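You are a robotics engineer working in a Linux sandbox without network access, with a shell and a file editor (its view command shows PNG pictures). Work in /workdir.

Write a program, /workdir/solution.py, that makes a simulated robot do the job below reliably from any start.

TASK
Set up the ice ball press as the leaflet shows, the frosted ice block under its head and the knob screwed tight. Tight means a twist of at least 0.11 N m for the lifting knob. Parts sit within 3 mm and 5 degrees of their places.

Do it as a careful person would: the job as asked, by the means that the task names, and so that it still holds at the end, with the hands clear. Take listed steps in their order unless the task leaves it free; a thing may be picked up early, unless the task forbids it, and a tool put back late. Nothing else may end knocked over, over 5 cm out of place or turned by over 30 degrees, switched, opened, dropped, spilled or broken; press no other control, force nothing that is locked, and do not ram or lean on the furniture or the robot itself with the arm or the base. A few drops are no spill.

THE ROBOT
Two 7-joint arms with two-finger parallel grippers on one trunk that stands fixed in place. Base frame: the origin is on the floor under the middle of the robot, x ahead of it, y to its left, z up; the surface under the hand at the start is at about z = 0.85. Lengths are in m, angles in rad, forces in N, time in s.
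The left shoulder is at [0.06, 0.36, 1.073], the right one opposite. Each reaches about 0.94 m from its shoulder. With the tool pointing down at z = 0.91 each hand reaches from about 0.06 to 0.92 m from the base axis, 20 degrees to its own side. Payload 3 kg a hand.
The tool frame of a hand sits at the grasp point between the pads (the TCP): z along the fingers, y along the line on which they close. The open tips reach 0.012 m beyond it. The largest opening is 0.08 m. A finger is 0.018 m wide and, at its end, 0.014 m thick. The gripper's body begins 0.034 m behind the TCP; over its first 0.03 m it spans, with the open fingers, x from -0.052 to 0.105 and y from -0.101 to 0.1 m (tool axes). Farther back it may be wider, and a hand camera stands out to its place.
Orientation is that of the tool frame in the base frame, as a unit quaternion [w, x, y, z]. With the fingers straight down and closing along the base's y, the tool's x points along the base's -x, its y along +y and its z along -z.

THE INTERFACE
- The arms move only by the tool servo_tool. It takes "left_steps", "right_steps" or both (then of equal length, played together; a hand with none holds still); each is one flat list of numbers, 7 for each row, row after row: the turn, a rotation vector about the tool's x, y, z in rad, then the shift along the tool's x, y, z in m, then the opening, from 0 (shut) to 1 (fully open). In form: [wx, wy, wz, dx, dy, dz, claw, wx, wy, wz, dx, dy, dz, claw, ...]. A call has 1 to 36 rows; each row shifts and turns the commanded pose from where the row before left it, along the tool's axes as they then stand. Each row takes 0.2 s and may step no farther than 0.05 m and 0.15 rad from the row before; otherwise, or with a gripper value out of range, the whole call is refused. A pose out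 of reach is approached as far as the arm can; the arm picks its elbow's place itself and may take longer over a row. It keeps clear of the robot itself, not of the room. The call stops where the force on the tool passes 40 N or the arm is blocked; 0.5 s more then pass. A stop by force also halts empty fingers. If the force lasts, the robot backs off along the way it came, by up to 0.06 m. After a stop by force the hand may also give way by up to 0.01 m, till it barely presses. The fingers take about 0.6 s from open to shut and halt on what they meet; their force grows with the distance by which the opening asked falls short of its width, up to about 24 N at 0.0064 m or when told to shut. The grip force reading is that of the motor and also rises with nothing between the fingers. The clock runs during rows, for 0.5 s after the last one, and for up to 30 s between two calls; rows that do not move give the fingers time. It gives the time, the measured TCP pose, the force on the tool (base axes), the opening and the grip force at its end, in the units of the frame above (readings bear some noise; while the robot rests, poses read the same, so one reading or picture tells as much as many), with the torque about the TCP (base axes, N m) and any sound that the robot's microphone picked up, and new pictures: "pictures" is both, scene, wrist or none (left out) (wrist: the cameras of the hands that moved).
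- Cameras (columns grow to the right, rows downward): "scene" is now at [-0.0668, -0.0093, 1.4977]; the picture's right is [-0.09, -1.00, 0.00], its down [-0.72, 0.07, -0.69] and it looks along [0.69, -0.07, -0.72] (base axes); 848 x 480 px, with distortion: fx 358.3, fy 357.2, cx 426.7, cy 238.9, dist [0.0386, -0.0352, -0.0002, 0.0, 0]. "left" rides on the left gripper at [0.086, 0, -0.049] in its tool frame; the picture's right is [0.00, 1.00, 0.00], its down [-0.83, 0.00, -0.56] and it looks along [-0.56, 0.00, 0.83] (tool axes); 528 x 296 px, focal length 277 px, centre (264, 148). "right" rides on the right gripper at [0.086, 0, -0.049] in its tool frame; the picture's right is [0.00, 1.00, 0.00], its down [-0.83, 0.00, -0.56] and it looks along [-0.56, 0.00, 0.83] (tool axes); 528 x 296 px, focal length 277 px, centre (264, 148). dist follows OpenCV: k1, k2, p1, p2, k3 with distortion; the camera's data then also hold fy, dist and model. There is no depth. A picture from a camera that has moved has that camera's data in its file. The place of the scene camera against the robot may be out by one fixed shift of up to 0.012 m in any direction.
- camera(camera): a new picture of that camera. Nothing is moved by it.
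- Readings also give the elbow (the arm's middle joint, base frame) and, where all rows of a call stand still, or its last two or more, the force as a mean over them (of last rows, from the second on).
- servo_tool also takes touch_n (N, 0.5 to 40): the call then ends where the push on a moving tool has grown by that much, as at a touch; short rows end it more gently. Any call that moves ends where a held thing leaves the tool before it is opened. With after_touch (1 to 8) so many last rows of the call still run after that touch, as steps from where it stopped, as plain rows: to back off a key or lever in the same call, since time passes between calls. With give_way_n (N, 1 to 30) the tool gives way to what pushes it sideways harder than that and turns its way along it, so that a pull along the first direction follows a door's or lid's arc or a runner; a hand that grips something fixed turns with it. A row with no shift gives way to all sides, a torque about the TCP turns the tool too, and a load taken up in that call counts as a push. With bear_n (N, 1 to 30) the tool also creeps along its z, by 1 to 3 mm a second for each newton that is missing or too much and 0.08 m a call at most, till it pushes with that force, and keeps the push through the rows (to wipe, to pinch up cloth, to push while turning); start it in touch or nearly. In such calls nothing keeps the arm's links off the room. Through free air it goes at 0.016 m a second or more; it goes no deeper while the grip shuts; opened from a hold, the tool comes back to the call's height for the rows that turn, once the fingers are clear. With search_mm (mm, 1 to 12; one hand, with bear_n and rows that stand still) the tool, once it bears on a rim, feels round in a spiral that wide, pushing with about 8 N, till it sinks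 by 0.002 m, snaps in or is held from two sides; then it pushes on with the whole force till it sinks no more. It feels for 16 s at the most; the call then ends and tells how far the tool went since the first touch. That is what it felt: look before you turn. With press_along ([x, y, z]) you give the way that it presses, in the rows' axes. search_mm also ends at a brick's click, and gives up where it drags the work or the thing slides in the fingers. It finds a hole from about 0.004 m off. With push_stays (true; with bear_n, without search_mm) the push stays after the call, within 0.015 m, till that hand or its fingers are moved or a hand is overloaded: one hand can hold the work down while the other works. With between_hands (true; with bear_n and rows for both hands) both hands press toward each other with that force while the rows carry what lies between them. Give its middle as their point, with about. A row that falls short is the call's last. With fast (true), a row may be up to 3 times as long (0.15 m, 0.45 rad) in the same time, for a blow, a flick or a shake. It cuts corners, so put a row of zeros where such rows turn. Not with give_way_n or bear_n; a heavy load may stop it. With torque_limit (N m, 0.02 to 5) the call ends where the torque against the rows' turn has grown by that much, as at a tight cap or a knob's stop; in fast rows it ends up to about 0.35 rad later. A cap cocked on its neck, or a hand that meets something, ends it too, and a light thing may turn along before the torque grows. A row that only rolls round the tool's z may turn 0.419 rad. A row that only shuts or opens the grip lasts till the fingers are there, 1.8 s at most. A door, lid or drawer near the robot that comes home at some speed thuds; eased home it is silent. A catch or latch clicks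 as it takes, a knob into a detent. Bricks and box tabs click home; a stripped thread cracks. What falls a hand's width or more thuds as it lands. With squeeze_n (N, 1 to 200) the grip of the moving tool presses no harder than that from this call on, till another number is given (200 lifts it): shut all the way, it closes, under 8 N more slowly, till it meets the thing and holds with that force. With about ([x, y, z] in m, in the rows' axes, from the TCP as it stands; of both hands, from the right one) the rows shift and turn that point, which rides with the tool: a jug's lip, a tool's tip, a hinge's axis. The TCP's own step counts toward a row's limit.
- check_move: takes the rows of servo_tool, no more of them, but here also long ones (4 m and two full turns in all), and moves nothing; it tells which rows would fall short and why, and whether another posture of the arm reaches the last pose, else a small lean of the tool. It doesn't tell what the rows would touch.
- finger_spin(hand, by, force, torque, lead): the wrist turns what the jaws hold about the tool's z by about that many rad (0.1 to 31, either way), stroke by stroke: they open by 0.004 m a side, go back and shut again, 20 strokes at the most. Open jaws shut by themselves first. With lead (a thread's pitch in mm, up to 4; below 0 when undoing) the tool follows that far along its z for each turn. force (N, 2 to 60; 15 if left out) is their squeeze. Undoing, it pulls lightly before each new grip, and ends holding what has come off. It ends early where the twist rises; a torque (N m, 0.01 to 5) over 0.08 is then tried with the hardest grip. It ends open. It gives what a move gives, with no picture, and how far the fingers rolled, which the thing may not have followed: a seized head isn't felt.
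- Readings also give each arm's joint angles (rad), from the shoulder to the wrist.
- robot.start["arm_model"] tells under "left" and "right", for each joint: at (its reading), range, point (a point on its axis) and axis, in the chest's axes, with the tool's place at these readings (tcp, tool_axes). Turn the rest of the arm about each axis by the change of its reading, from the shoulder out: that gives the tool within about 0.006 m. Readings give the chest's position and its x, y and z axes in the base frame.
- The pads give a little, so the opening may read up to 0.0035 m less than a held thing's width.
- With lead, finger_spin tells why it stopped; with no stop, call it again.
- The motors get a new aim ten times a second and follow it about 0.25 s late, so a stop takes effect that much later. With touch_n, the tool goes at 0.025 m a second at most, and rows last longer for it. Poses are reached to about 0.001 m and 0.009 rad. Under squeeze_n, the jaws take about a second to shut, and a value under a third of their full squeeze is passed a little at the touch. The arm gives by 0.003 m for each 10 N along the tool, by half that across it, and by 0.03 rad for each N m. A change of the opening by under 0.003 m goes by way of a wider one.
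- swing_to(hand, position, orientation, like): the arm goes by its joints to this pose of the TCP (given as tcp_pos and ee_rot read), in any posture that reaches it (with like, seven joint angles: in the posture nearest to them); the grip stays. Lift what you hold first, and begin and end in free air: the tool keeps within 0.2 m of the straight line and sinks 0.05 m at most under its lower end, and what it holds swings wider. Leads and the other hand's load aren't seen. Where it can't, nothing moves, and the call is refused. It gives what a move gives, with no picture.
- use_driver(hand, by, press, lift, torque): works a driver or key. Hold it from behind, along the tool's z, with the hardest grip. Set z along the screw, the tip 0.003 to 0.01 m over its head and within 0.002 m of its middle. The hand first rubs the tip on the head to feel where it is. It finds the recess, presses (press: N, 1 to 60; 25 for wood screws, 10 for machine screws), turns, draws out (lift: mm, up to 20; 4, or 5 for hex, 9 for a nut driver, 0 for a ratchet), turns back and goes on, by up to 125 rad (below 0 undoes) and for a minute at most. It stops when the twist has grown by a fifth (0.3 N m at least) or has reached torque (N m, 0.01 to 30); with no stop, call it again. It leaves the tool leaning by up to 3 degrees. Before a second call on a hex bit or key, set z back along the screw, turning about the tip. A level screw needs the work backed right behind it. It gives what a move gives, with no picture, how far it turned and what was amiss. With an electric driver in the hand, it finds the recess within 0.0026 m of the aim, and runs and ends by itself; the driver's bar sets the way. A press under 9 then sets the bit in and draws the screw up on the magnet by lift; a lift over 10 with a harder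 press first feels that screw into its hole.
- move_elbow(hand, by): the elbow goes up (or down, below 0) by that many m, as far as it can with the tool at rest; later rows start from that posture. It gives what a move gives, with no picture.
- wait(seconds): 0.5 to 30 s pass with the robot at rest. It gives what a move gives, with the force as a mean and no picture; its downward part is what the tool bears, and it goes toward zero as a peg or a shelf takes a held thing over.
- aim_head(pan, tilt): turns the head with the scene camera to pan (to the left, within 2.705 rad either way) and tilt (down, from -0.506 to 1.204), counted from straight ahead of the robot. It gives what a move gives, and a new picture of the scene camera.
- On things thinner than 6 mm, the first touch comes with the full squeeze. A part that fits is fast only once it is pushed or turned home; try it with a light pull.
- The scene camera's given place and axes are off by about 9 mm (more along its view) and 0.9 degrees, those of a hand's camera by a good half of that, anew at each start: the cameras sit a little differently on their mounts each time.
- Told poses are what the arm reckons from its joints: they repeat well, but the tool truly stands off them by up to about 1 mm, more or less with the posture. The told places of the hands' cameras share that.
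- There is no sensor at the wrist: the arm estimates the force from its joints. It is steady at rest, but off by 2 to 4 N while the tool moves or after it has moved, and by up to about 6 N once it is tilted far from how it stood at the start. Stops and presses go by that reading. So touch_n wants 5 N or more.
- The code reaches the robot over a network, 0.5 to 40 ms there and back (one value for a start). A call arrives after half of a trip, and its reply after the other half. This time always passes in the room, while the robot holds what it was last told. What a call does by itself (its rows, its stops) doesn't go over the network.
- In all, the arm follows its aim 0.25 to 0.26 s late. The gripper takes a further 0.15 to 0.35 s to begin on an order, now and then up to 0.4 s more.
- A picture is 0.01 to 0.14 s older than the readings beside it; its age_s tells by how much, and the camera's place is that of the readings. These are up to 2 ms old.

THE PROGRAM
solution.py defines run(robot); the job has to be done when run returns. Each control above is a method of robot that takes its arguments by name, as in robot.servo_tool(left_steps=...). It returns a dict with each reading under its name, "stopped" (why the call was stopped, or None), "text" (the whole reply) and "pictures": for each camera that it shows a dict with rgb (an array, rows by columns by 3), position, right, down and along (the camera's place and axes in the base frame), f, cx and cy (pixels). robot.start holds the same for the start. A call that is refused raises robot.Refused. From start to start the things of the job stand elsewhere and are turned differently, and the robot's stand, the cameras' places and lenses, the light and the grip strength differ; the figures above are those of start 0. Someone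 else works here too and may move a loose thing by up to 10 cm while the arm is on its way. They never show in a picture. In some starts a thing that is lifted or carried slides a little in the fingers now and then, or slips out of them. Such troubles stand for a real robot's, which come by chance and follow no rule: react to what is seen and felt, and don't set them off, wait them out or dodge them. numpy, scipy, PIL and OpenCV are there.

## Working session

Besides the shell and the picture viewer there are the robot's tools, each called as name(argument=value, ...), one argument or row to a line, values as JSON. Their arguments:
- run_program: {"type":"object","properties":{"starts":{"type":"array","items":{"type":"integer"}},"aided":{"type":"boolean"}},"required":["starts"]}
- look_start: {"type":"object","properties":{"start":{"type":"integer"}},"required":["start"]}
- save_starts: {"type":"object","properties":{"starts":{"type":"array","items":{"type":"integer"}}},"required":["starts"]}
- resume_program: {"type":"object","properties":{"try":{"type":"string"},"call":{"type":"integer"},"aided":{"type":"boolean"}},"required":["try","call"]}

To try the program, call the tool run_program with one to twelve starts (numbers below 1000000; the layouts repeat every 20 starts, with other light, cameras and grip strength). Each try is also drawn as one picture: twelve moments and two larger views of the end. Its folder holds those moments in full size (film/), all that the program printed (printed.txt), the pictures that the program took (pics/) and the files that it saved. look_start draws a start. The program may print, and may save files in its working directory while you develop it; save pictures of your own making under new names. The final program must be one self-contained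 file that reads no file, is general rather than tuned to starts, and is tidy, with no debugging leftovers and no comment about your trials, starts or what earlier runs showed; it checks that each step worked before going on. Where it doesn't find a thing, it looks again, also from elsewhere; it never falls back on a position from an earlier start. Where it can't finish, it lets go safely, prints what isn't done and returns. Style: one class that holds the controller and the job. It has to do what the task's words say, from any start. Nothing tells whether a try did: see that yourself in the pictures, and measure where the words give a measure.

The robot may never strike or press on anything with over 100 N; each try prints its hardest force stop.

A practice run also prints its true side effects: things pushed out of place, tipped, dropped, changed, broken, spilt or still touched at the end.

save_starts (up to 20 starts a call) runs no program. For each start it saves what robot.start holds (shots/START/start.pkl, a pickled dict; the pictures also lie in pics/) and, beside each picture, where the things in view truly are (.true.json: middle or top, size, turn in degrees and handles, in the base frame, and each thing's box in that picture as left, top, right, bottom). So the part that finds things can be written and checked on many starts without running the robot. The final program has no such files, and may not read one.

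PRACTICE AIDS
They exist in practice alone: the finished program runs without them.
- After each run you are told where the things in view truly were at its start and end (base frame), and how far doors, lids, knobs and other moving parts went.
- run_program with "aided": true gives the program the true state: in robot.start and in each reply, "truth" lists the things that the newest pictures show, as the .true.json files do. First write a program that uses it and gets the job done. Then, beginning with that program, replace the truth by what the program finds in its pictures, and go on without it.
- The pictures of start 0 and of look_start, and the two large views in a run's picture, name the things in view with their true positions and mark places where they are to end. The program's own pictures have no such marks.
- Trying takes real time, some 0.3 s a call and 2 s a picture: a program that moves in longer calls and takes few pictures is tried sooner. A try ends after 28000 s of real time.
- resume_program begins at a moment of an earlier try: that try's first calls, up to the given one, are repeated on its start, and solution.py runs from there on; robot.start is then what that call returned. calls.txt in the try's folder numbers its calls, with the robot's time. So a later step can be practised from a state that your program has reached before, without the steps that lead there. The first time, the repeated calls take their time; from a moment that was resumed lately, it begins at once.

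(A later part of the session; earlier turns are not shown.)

View /workdir/v/a.png

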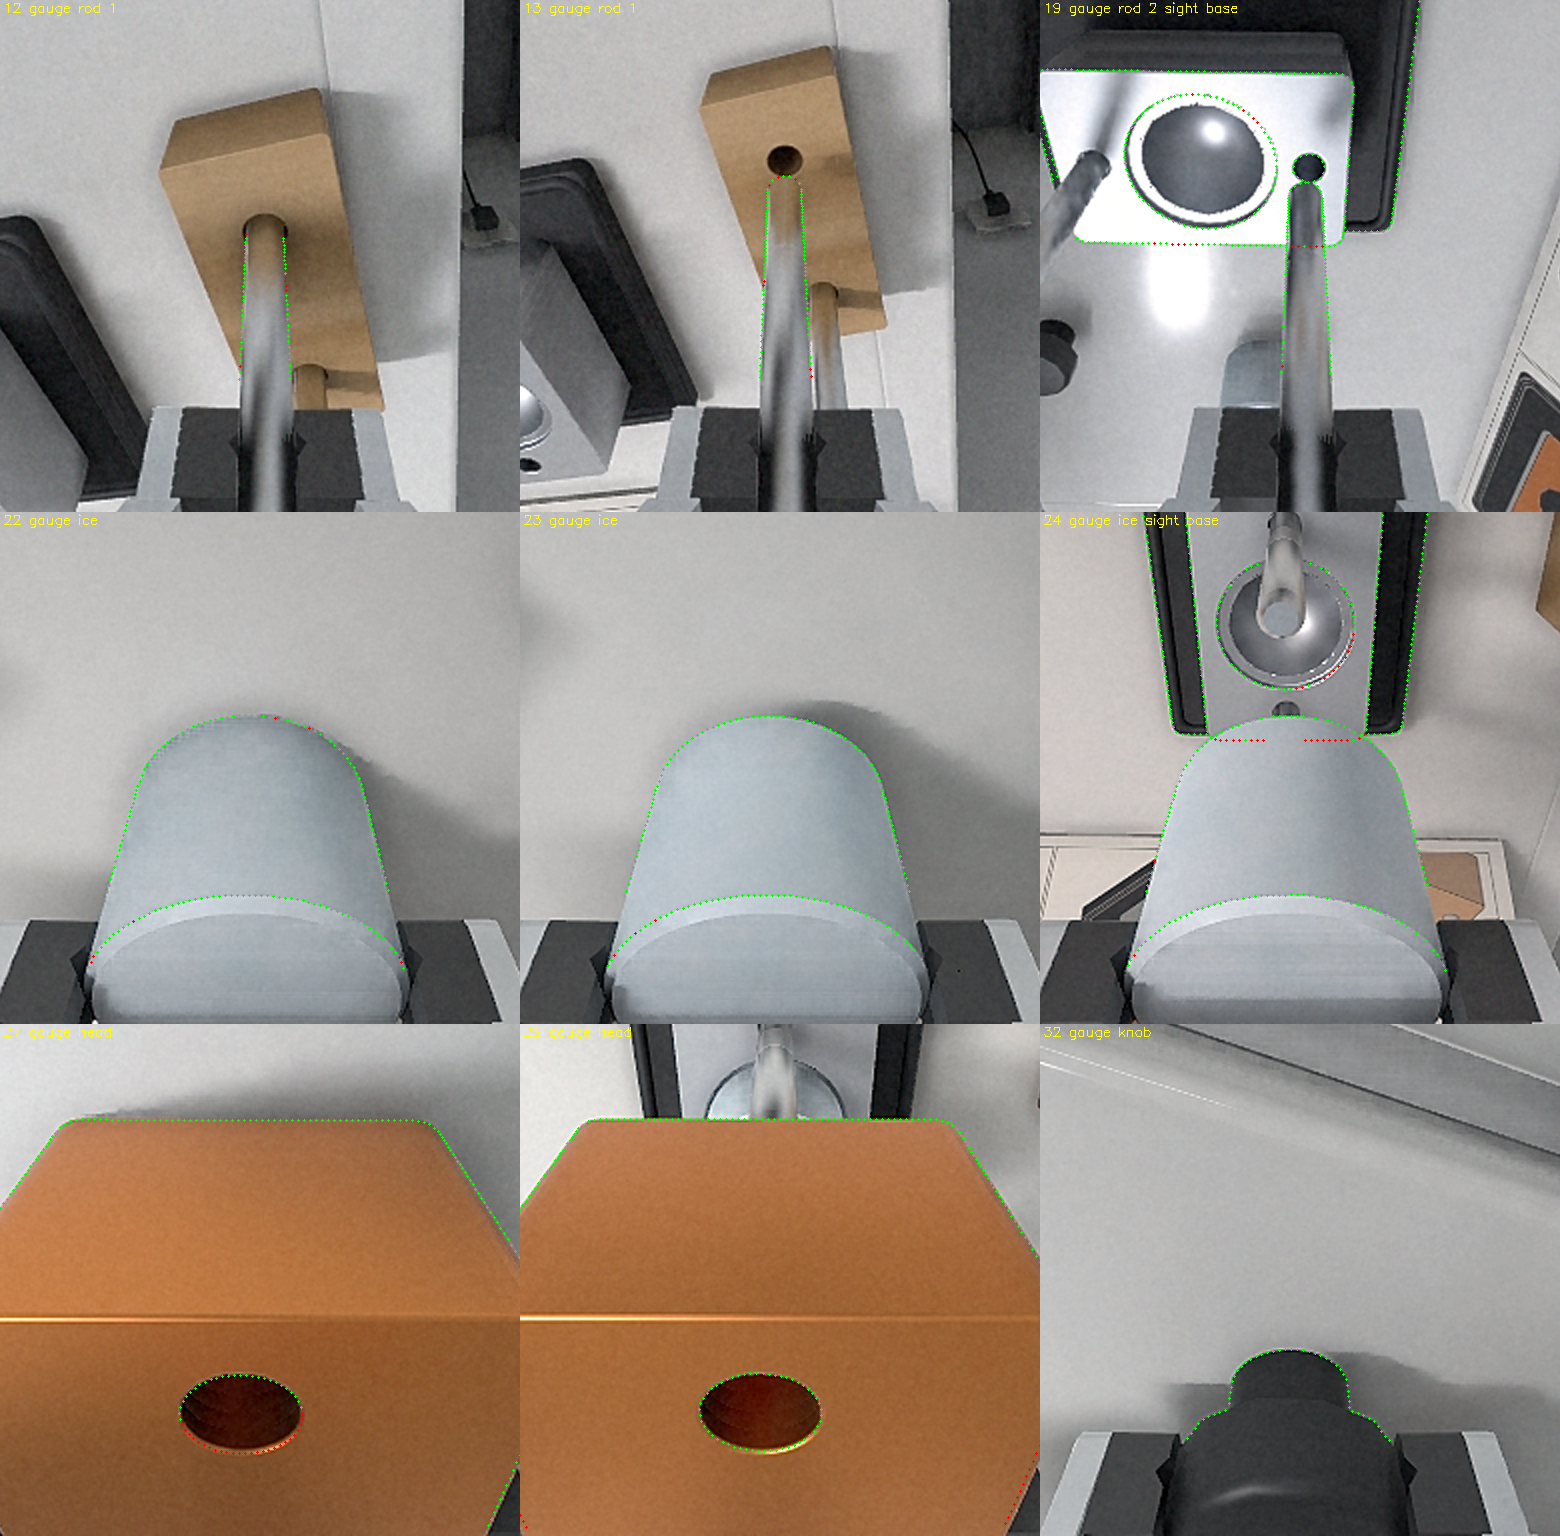

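```bash
cd /workdir && wc -l p*.py devtail.py && cat build.sh && cat p1_geom.py p2_parts.py
```

```text
  122 p1_geom.py
  105 p2_parts.py
  185 p3_see.py
  111 p4_find.py
  417 p5_ctl.py
   47 devtail.py
  987 total
cd /workdir; cat p1_geom.py p2_parts.py p3_see.py p4_find.py p5_ctl.py > solution.py
[ "$1" = dev ] && cat devtail.py >> solution.py
python3 -c "exec(open('solution.py').read())"; rm -f dev.txt
"""Sets up the ice ball press: guide rods, ice block, head, and the knob screwed tight.

Every part is found by laying its known shape over the edges in the pictures. The hand
cameras are first calibrated on the press base; each part is then measured on the table,
measured again in the fingers, lowered by touch, and checked in its place.
"""
from types import SimpleNamespace as Record

import cv2
import numpy as np
from scipy.spatial import ConvexHull
from scipy.spatial.transform import Rotation

# ---------------------------------------------------------------- poses (4 x 4 matrices)

UP = np.array([0.0, 0.0, 1.0])
DOWN = np.diag([-1.0, 1.0, -1.0])


def pose(position=(0, 0, 0), axes=np.eye(3)):
    T = np.eye(4)
    T[:3, :3], T[:3, 3] = axes, position
    return T


def turn(vector):
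    return cv2.Rodrigues(np.array(vector, float))[0]


def turn_between(a, b):
    """The rotation vector, in the axes of pose a, that turns a into b."""
    return Rotation.from_matrix(a[:3, :3].T @ b[:3, :3]).as_rotvec()


def upright(x, y, z, yaw=0.0):
    return pose((x, y, z), turn((0, 0, yaw)))


def hand_pose(position, yaw, pitch=0.0):
    """Fingers down; at yaw 0 the hand's camera is on the robot's side."""
    return pose(position, turn((0, 0, yaw)) @ DOWN @ turn((0, pitch, 0)))


def nudged(T, step):
    """T after a shift step[:3] and a turn step[3:] in its own axes."""
    return T @ pose(step[:3], turn(step[3:6]))


def shifted(T, shift):
    return pose(shift) @ T


def raised(T, height):
    return shifted(T, height * UP)


def placed(T, points):
    return np.asarray(points) @ T[:3, :3].T + T[:3, 3]


def inverse(T):
    return pose(-T[:3, :3].T @ T[:3, 3], T[:3, :3].T)


def yaw_of(T):
    return np.arctan2(T[1, 0], T[0, 0])


def heading(T):
    """The yaw of a hand pose."""
    return np.arctan2(-T[0, 1], T[1, 1])


def tilt_of(T):
    return np.arccos(np.clip(T[2, 2], -1, 1))


def wrapped(angle, period=2 * np.pi):
    return (angle + period / 2) % period - period / 2


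def apart(a, b):
    """The level distance between two poses."""
    return np.linalg.norm(a[:2, 3] - b[:2, 3])


# ---------------------------------------------------------------- shapes

def ring(radius, z, x=0.0, corners=32):
    a = (np.arange(corners) + 0.5) * 2 * np.pi / corners
    return np.c_[x + radius * np.cos(a), radius * np.sin(a), np.full(corners, z)]


def plate(length, width, radius, z):
    """The outline of a rectangle with rounded corners."""
    points = []
    for k, (sx, sy) in enumerate(((1, 1), (-1, 1), (-1, -1), (1, -1))):
        for a in (k + np.linspace(0, 1, 5)) * np.pi / 2:
            points.append((sx * (length / 2 - radius) + radius * np.cos(a),
                           sy * (width / 2 - radius) + radius * np.sin(a), z))
    return np.array(points)


def solid(*layers):
    """The convex body around some point sets."""
    points = np.vstack(layers)
    planes = ConvexHull(points).equations
    _, first = np.unique(planes.round(5), axis=0, return_index=True)
    return Record(points=points, planes=planes[first])


def box(xs, ys, zs):
    return solid([(x, y, z) for x in xs for y in ys for z in zs])


def shape(solids, outlines=(), lines=()):
    """Bodies, the silhouettes (body number, look) and the flat closed lines (points, look).

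    The look tells how the inside of an edge differs from its outside.
    """
    return Record(solids=solids, outlines=outlines, lines=lines)


DARK, WARM, COOL, ANY = range(4)
FAINT = 0.015            # the weakest step in brightness that counts as an edge
GOOD = 0.62              # the share of a thing's edges that a picture has to bear out

# The parts, each with its origin in the middle of its foot (m).
BLOCK_TOP, SEAT, HOLE_FOOT, HOLE_SPAN = 0.056, 0.053, 0.032, 0.036
ROD_LENGTH, ROD_RADIUS = 0.11, 0.005
HOLDER_TOP, HOLDER_FOOT, HOLDER_SPAN = 0.03, 0.008, 0.03
ICE_HEIGHT, ICE_RADIUS = 0.044, 0.024
HEAD_HEIGHT, HEAD_WIDTH, HEAD_RECESS, STUD_TOP = 0.042, 0.058, 0.003, 0.053
KNOB_HEIGHT, KNOB_WIDTH, THREAD_PITCH = 0.03, 0.0345, 1.25


def prism(length, width, radius, low, high, bevel=0.0005):
    inner = (length - 2 * bevel, width - 2 * bevel, radius - bevel)
    return solid(plate(*inner, low), plate(length, width, radius, low + bevel),
                 plate(length, width, radius, high - bevel), plate(*inner, high))


def cylinder(radius, low, high, bevel, corners=32):
    inner = radius - bevel
    return solid(*(ring(r, z, 0, corners) for r, z in (
        (inner, low), (radius, low + bevel), (radius, high - bevel), (inner, high))))


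# The leaflet leans back from the middle of its lower edge; its view from above is a landmark.
SHEET = pose((0, 0, 0.0057), turn((np.pi / 2 - 0.545, 0, 0)))
PANEL = SHEET @ pose((0.1268, 0.0626, 0))

SHAPES = {
    "leaflet": shape(
        [solid(placed(SHEET, box((-0.212, 0.212), (-0.004, 0.305), (-0.006, -0.0006)).points))], [],
        [(placed(PANEL, plate(0.134, 0.1034, 0.005, 0)), DARK),
         (placed(PANEL, plate(0.0872, 0.0514, 0.004, 0)), WARM),
         (placed(PANEL, ring(0.0156, 0)), DARK)]),
    "base": shape(
        [prism(0.1492, 0.1153, 0.0055, 0, 0.0115), prism(0.098, 0.065, 0.005, 0.005, BLOCK_TOP)],
        [(0, DARK)],
        [(plate(0.098, 0.065, 0.005, BLOCK_TOP), ANY), (ring(0.0253, BLOCK_TOP), ANY),
         (ring(0.0053, BLOCK_TOP, HOLE_SPAN), DARK), (ring(0.0053, BLOCK_TOP, -HOLE_SPAN), DARK)]),
    "holder": shape([prism(0.1096, 0.0434, 0.002, 0, HOLDER_TOP)], [(0, WARM)]),
    "rod": shape([cylinder(ROD_RADIUS, 0, ROD_LENGTH, 0.001, 24)], [(0, ANY)]),
    "ice": shape([cylinder(ICE_RADIUS, 0, ICE_HEIGHT, 0.001)], [(0, COOL)],
                 [(ring(ICE_RADIUS - 0.0004, ICE_HEIGHT - 0.0005), ANY)]),
    "head": shape(
        [prism(0.098, HEAD_WIDTH, 0.005, 0, HEAD_HEIGHT, 0.0008),
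         cylinder(0.004, HEAD_HEIGHT, STUD_TOP, 0.0008, 16)],
        [(0, WARM)],
        [(ring(0.0059, HEAD_HEIGHT, x), DARK) for x in (HOLE_SPAN, -HOLE_SPAN)]),
    "knob": shape([cylinder(0.0175, 0.0145, KNOB_HEIGHT, 0.0015, 12),
                   cylinder(0.0105, 0, 0.0155, 0.0004)], [(0, DARK), (1, DARK)]),
}
SYMMETRY = {"leaflet": 2 * np.pi, "base": np.pi, "holder": np.pi, "head": np.pi,
            "knob": np.pi / 6, "ice": 0.0, "rod": 0.0}

# How far above its foot each part is gripped, how wide it is there and how far the jaws open.
GRIPS = {"rod": Record(height=0.094, width=0.0097, opening=0.04),
         "ice": Record(height=0.0455, width=0.0475, opening=0.074),
         "head": Record(height=0.034, width=HEAD_WIDTH, opening=0.08),
         "knob": Record(height=0.0255, width=KNOB_WIDTH, opening=0.06)}

# ---------------------------------------------------------------- the hand, in the tool's axes

FULL_OPENING, TIP = 0.08, 0.012
CAMERA_AXES = np.array([[0, -0.8269, -0.5624], [1, 0, 0], [0, -0.5624, 0.8269]])
CAMERA = pose((0.086, 0, -0.049), CAMERA_AXES / np.linalg.norm(CAMERA_AXES, axis=0))
HAND_BOXES = [((-0.024, 0.024), (-0.101, 0.101), (-0.05, -0.034)),
              ((-0.032, 0.032), (-0.104, 0.104), (-0.13, -0.05)),
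              ((-0.052, -0.03), (-0.011, 0.011), (-0.08, -0.045)),
              ((0.066, 0.105), (-0.02, 0.02), (-0.12, -0.037)),
              ((-0.06, 0.06), (-0.06, 0.06), (-0.3, -0.1))]


def finger_boxes(opening):
    boxes = []
    for near, far, zs in ((0.0, 0.015, (-0.008, TIP)), (0.003, 0.027, (-0.034, -0.008))):
        for side in (1, -1):
            ys = sorted(side * (opening / 2 + y) for y in (near, far))
            boxes.append(((-0.0105, 0.0105), ys, zs))
    return boxes


def surface_points(form, spacing):
    """A cloud of points over the bodies of a shape."""
    cloud = []
    for body in form.solids:
        for a, b, c in body.points[ConvexHull(body.points).simplices]:
            n = int(max(map(np.linalg.norm, (a - b, b - c, c - a))) / spacing) + 1
            i, j = np.tril_indices(n + 1)
            cloud.append(a + np.outer(i / n, b - a) + np.outer(j / n, c - b))
    cloud = np.vstack(cloud)
    return cloud[np.unique((cloud / spacing).round(), axis=0, return_index=True)[1]]


CLOUDS = {name: surface_points(form, 0.01 if name == "leaflet" else 0.004)
          for name, form in SHAPES.items()}


def gap(boxes, T, cloud):
    """The distance from boxes at pose T to a cloud of points, below zero if they overlap."""
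    boxes = np.array(boxes)
    local = placed(inverse(T), cloud)[:, None]
    outside = np.maximum(boxes[..., 0] - local, local - boxes[..., 1])
    return (np.linalg.norm(np.maximum(outside, 0), axis=2) + np.minimum(outside.max(2), 0)).min()
```

```bash
cd /workdir && cat p3_see.py p4_find.py
```

```text
# ---------------------------------------------------------------- pictures

def make_view(picture):
    """A picture without distortion, with its camera's pose as told and as corrected."""
    rgb = np.asarray(picture["rgb"], np.float32)
    focal = np.array([picture["f"], picture.get("fy", picture["f"])], float)
    centre = np.array([picture["cx"], picture["cy"]], float) - 0.5
    if picture.get("dist") is not None:
        K = np.array([[focal[0], 0, centre[0]], [0, focal[1], centre[1]], [0, 0, 1]])
        rgb = cv2.undistort(rgb, K, np.array(picture["dist"], float))
    u, _, v = np.linalg.svd(np.array([picture[k] for k in ("right", "down", "along")], float).T)
    told = pose(picture["position"], u @ v)
    gray = rgb.mean(2)
    ratio = np.log((rgb[..., 0] + 1) / (rgb[..., 2] + 1))
    plain = (gray > np.percentile(gray, 40)) & (ratio < np.percentile(ratio, 10) + 0.35)
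    white = np.median(rgb[plain if plain.any() else gray >= 0], axis=0) + 1
    rgb = rgb / white
    return Record(rgb=rgb, gray=rgb.mean(2), warm=rgb[..., 0] - rgb[..., 2], focal=focal,
                  centre=centre, size=np.array(gray.shape[::-1]), told=told, camera=told,
                  covers=[])


def project(view, points, camera=None):
    local = placed(inverse(view.camera if camera is None else camera), points)
    return local[..., :2] / np.maximum(local[..., 2:], 0.005) * view.focal + view.centre


def on_level(view, pixel, z):
    """Where the ray through a pixel meets the level plane at height z."""
    ray = view.camera[:3, :3] @ np.r_[(np.asarray(pixel) - view.centre) / view.focal, 1]
    return view.camera[:3, 3] + ray * (z - view.camera[2, 3]) / min(ray[2], -1e-3)


def sample(image, pixels):
    flat = np.asarray(pixels, np.float32).reshape(-1, 2)
    rows = np.resize(flat, (len(flat) // 1024 + 1, 1024, 2))
    values = cv2.remap(image, rows, None, cv2.INTER_LINEAR, borderMode=cv2.BORDER_REPLICATE)
    return values.ravel()[:len(flat)].reshape(pixels.shape[:-1])


def behind(body, T, eye, points, margin):
    """Which points a body at pose T, grown by the margin, hides from the eye."""
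    eye, points = placed(inverse(T), eye), placed(inverse(T), points)
    height = body.planes[:, :3] @ eye + body.planes[:, 3] - margin
    slope = (points - eye) @ body.planes[:, :3].T
    share = -height / np.where(np.abs(slope) < 1e-12, 1e-12, slope)
    enter = np.where(slope < 0, share, 0).max(1)
    leave = np.where(slope >= 0, share, 1).min(1)
    return enter < np.minimum(leave, 1)


def along_loop(view, T, loop, spacing):
    """Evenly spaced points of a closed line, with their outward normals in the picture."""
    loop = np.vstack([loop, loop[:1]])
    pixels = project(view, placed(T, loop))
    sides = np.diff(pixels, axis=0)
    lengths = np.linalg.norm(sides, axis=1) + 1e-9
    ends = np.r_[0, np.cumsum(lengths)]
    count = int(np.clip(ends[-1] / spacing, 12, 400))
    at = (np.arange(count) + 0.5) * ends[-1] / count
    k = np.searchsorted(ends, at) - 1
    points = loop[k] + (loop[k + 1] - loop[k]) * ((at - ends[k]) / lengths[k])[:, None]
    sense = np.sign(np.sum(pixels[:-1, 0] * pixels[1:, 1] - pixels[1:, 0] * pixels[:-1, 1]))
    return points, sense * sides[k, ::-1] * (1, -1) / lengths[k, None]


def visible_edges(view, form, T, spacing=3.0):
    """The edge points of a shape at pose T that the camera should see."""
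    eye = view.camera[:3, 3]
    loops = [(points, look, None) for points, look in form.lines]
    for k, look in form.outlines:
        corners = form.solids[k].points
        pixels = project(view, placed(T, corners)).astype(np.float32)
        loops.append((corners[cv2.convexHull(pixels, returnPoints=False)[:, 0]], look, k))
    found = []
    for number, (loop, look, own) in enumerate(loops):
        points, normals = along_loop(view, T, loop, spacing)
        world = placed(T, points)
        pixels = project(view, world)
        keep = np.all((pixels > 3) & (pixels < view.size - 4), axis=1)
        for k, body in enumerate(form.solids):
            if k != own:
                keep &= ~behind(body, T, eye, world, -0.0004)
            if k != own and own is not None and (k, look) in form.outlines:
                keep &= ~behind(body, T, eye, 2 * world - eye, 0.0)
        for body, at in view.covers:
            keep &= ~behind(body, at, eye, world, 0.0015)
        found.append((points[keep], normals[keep], np.full(keep.sum(), look),
                      np.full(keep.sum(), number)))
    points, normals, looks, numbers = (np.concatenate(column) for column in zip(*found))
    return Record(points=points, normals=normals, looks=looks, loops=numbers)


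def contrast(looks, gray, warm):
    """How strongly steps in brightness and warmth (inside less outside) bear out the looks."""
    looks = looks.reshape(looks.shape + (1,) * (gray.ndim - 1))
    return np.select([looks == DARK, looks == WARM, looks == COOL],
                     [-gray, warm, 0.5 * np.abs(gray) - 2 * warm], np.hypot(gray, warm))


def find_edges(view, edges, T, reach):
    """Looks across each edge point, up to reach pixels, for the edge in the picture."""
    pixels = project(view, placed(T, edges.points))
    offsets = np.arange(-reach - 1.5, reach + 1.6, 0.5)
    sideways = edges.normals[:, ::-1] * (1, -1)
    grid = (pixels[:, None, None] + offsets[:, None, None] * edges.normals[:, None, None]
            + np.array([-1.0, 0.0, 1.0])[:, None] * sideways[:, None, None])
    gray, warm = (sample(image, grid).mean(2) for image in (view.gray, view.warm))
    strength = contrast(edges.looks, gray[:, :-4] - gray[:, 4:], warm[:, :-4] - warm[:, 4:])
    offsets, middle = offsets[3:-3], strength[:, 1:-1]
    peaks = (middle >= strength[:, :-2]) & (middle > strength[:, 2:])
    merit = np.where(peaks, middle, 0) * np.exp(-0.5 * (offsets / reach) ** 2)
    rows, best = np.arange(len(pixels)), merit.argmax(1)
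    a, b, c = (strength[rows, best + k] for k in range(3))
    offset = offsets[best] + 0.25 * np.clip((c - a) / np.maximum(2 * b - a - c, 1e-6), -1, 1)
    weight = np.clip((merit[rows, best] - FAINT) / (3 * FAINT), 0, 1)
    return pixels + offset[:, None] * edges.normals, weight


def solve(misses, weights, start, spread, scale):
    """Robust least squares: pixel misses(x) against a prior of the given spread about zero."""
    x, free = start.copy(), np.flatnonzero(spread)
    for _ in range(4):
        miss = misses(x)
        slopes = np.array([(misses(x + 1e-5 * np.eye(len(x))[k]) - miss) / 1e-5 for k in free])
        weighted = slopes * weights / (1 + (miss / scale) ** 2) ** 2
        prior = 1 / spread[free] ** 2
        x[free] -= np.linalg.solve(weighted @ slopes.T + np.diag(prior),
                                   weighted @ miss + prior * x[free])
    return x


def misfit(view, edges, found, T, camera=None):
    return ((project(view, placed(T, edges.points), camera) - found) * edges.normals).sum(1)


def agreement(view, form, T):
    """The share of a shape's visible edge points that the picture shows, and their number."""
    edges = visible_edges(view, form, T)
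    if len(edges.points) < 10:
        return 0.0, 0
    found, weight = find_edges(view, edges, T, 2.5)
    return np.mean((np.abs(misfit(view, edges, found, T)) < 1.2) & (weight > 0.2)), len(found)


def fit(view, form, guess, spread, reaches=(6, 4, 2.5, 2.5), pivot=np.eye(4)):
    """The pose that suits the picture, within the spread about a pivot fixed in the shape."""
    def moved(x):
        return nudged(guess @ pivot, x) @ inverse(pivot)

    x = np.zeros(6)
    for reach in reaches:
        edges = visible_edges(view, form, moved(x))
        if len(edges.points) < 10:
            break
        found, weight = find_edges(view, edges, moved(x), reach)
        x = solve(lambda x: misfit(view, edges, found, moved(x)), weight, x, np.array(spread),
                  0.5 * reach)
    return moved(x)


def slide_match(view, form, guess, radius, yaws=(0.0,)):
    """The best level shift (up to radius) and turn of a shape by the contrast on its edges."""
    distance = np.linalg.norm(guess[:3, 3] - view.camera[:3, 3])
    step = max(1.5 * distance / view.focal[0], radius / 18)
    blur = 0.6 * step * view.focal[0] / distance
    gray, warm = (cv2.GaussianBlur(image, (0, 0), blur) for image in (view.gray, view.warm))
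    line = np.arange(-int(radius / step), int(radius / step) + 1) * step
    shifts = np.array([(x, y, 0) for x in line for y in line if np.hypot(x, y) <= radius])
    best = (-1.0, guess)
    for yaw in yaws:
        T = pose(guess[:3, 3], turn((0, 0, yaw)) @ guess[:3, :3])
        edges = visible_edges(view, form, T, 5.0)
        if len(edges.points) < 10:
            continue
        pixels = project(view, placed(T, edges.points)[:, None] + shifts)
        across = 1.5 * blur * edges.normals[:, None]
        steps = (sample(image, pixels - across) - sample(image, pixels + across)
                 for image in (gray, warm))
        scores = np.tanh(contrast(edges.looks, *steps) / (8 * FAINT)).mean(0)
        if scores.max() > best[0]:
            best = (scores.max(), shifted(T, shifts[scores.argmax()]))
    return best[1]


# ---------------------------------------------------------------- finding things

def colour_mask(view, name):
    """The pixels that have the colour of a thing."""
    gray, warm = (cv2.GaussianBlur(image, (0, 0), 0.8) for image in (view.gray, view.warm))
    ratio = warm / (gray + 0.01)
    if name in ("head", "leaflet"):
        return ratio > 0.78
    if name == "holder":
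        return (ratio > 0.3) & (ratio < 0.78) & (gray > 0.2)
    if name == "ice":
        return (ratio < -0.055) & (gray > 0.6)
    return (gray < 0.5) & (ratio < 0.3)


def coloured_part(name):
    """The points that bound the part of a thing that has its colour."""
    form = SHAPES[name]
    return form.lines[1][0] if name == "leaflet" else form.solids[0].points


def colour_share(view, name, T):
    """How much of the picture inside a thing's outline has the thing's colour."""
    inside = np.zeros(view.gray.shape, np.uint8)
    pixels = np.clip(project(view, placed(T, coloured_part(name))), -2000, 2000)
    cv2.fillConvexPoly(inside, cv2.convexHull(pixels.round().astype(np.int32)), 1)
    return colour_mask(view, name)[inside > 0].mean() if inside.any() else 0.0


def credit(view, name, T):
    """From 0 to 1, how well the picture shows the thing at pose T."""
    share, count = agreement(view, SHAPES[name], T)
    if count < 12 or (name != "rod" and colour_share(view, name, T) < 0.25):
        return 0.0
    return share


def resting_spread(name):
    """How freely a fit may shift and turn a thing that stands on the table."""
    if name == "head":
        return (0.01, 0.01, 0.002, 0.03, 0.03, 0.2)
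    return (0.01, 0.01, 0.0005, 0, 0, 0 if name == "ice" else 0.2)


def refine(view, name, guess, radius, swing):
    """The pose of a standing thing within radius and swing of the guess, and its credit."""
    form, period = SHAPES[name], SYMMETRY[name]
    swing = min(swing, period / 2)
    yaws = np.linspace(-swing, swing, 2 * int(np.ceil(swing / 0.13)) + 1)
    T = fit(view, form, slide_match(view, form, guess, radius, yaws), resting_spread(name))
    return T, credit(view, name, T)


def search(view, name, table, allowed):
    """The best match for a standing thing among the allowed patches of its colour, or None."""
    mask = cv2.morphologyEx(colour_mask(view, name).astype(np.uint8), cv2.MORPH_OPEN, np.ones((2, 2)))
    _, _, stats, centres = cv2.connectedComponentsWithStats(mask)
    part = coloured_part(name)
    middle = (part.min(0) + part.max(0)) / 2
    best = (GOOD, None)
    for area, centre in zip(stats[1:, cv2.CC_STAT_AREA], centres[1:]):
        if area < 20:
            continue
        T = pose(on_level(view, centre, table + middle[2]), turn((0, 0, -np.pi / 2))) @ pose(-middle)
        pixels = project(view, placed(T, part)).astype(np.float32)
        if not allowed(T) or not 0.2 < area / (cv2.contourArea(cv2.convexHull(pixels)) + 1) < 3:
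            continue
        T, score = refine(view, name, T, 0.03, 0.3 if name == "leaflet" else np.pi)
        if score > best[0] and allowed(T):
            best = (score, T)
    return best[1]


def within_reach(T):
    return 0.2 < T[0, 3] < 1.1 and abs(T[1, 3]) < 0.6


def before_leaflet(view, leaflet, T):
    """Whether a pose lies on the work surface, rather than among the leaflet's drawings."""
    x, y, _ = placed(inverse(leaflet), T[:3, 3])
    drawn = behind(SHAPES["leaflet"].solids[0], leaflet, view.camera[:3, 3],
                   T[None, :3, 3] + 0.015 * UP, 0.0)[0]
    return abs(x) < 0.35 and -0.42 < y < 0.2 and not drawn


def fit_mount(sightings):
    """The camera's error on its mount and the base's pose that explain all views of the base."""
    form, guess = SHAPES["base"], sightings[0][1]
    spread = np.array([0.005] * 3 + [0.01] * 3 + [0.02, 0.02, 0.002, 0, 0, 0.1])
    x = np.zeros(12)
    for first in (True, False, False):
        seen = []
        for view, T in sightings:
            if first:
                T = fit(view, form, T, (0.01, 0.01, 0.01, 0.02, 0.02, 0.1))
            else:
                view.camera, T = nudged(view.told, x[:6]), nudged(guess, x[6:])
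            edges = visible_edges(view, form, T)
            seen.append((view, edges, *find_edges(view, edges, T, 2.5)))

        def misses(x):
            return np.concatenate([
                misfit(view, edges, found, nudged(guess, x[6:]), nudged(view.told, x[:6]))
                for view, edges, found, _ in seen])

        x = solve(misses, np.concatenate([s[3] for s in seen]), x, spread, 10 if first else 1)
    if np.median(np.abs(misses(x))) > 0.7:
        raise RuntimeError("the views of the base do not agree")
    return nudged(np.eye(4), x[:6]), nudged(guess, x[6:])
```

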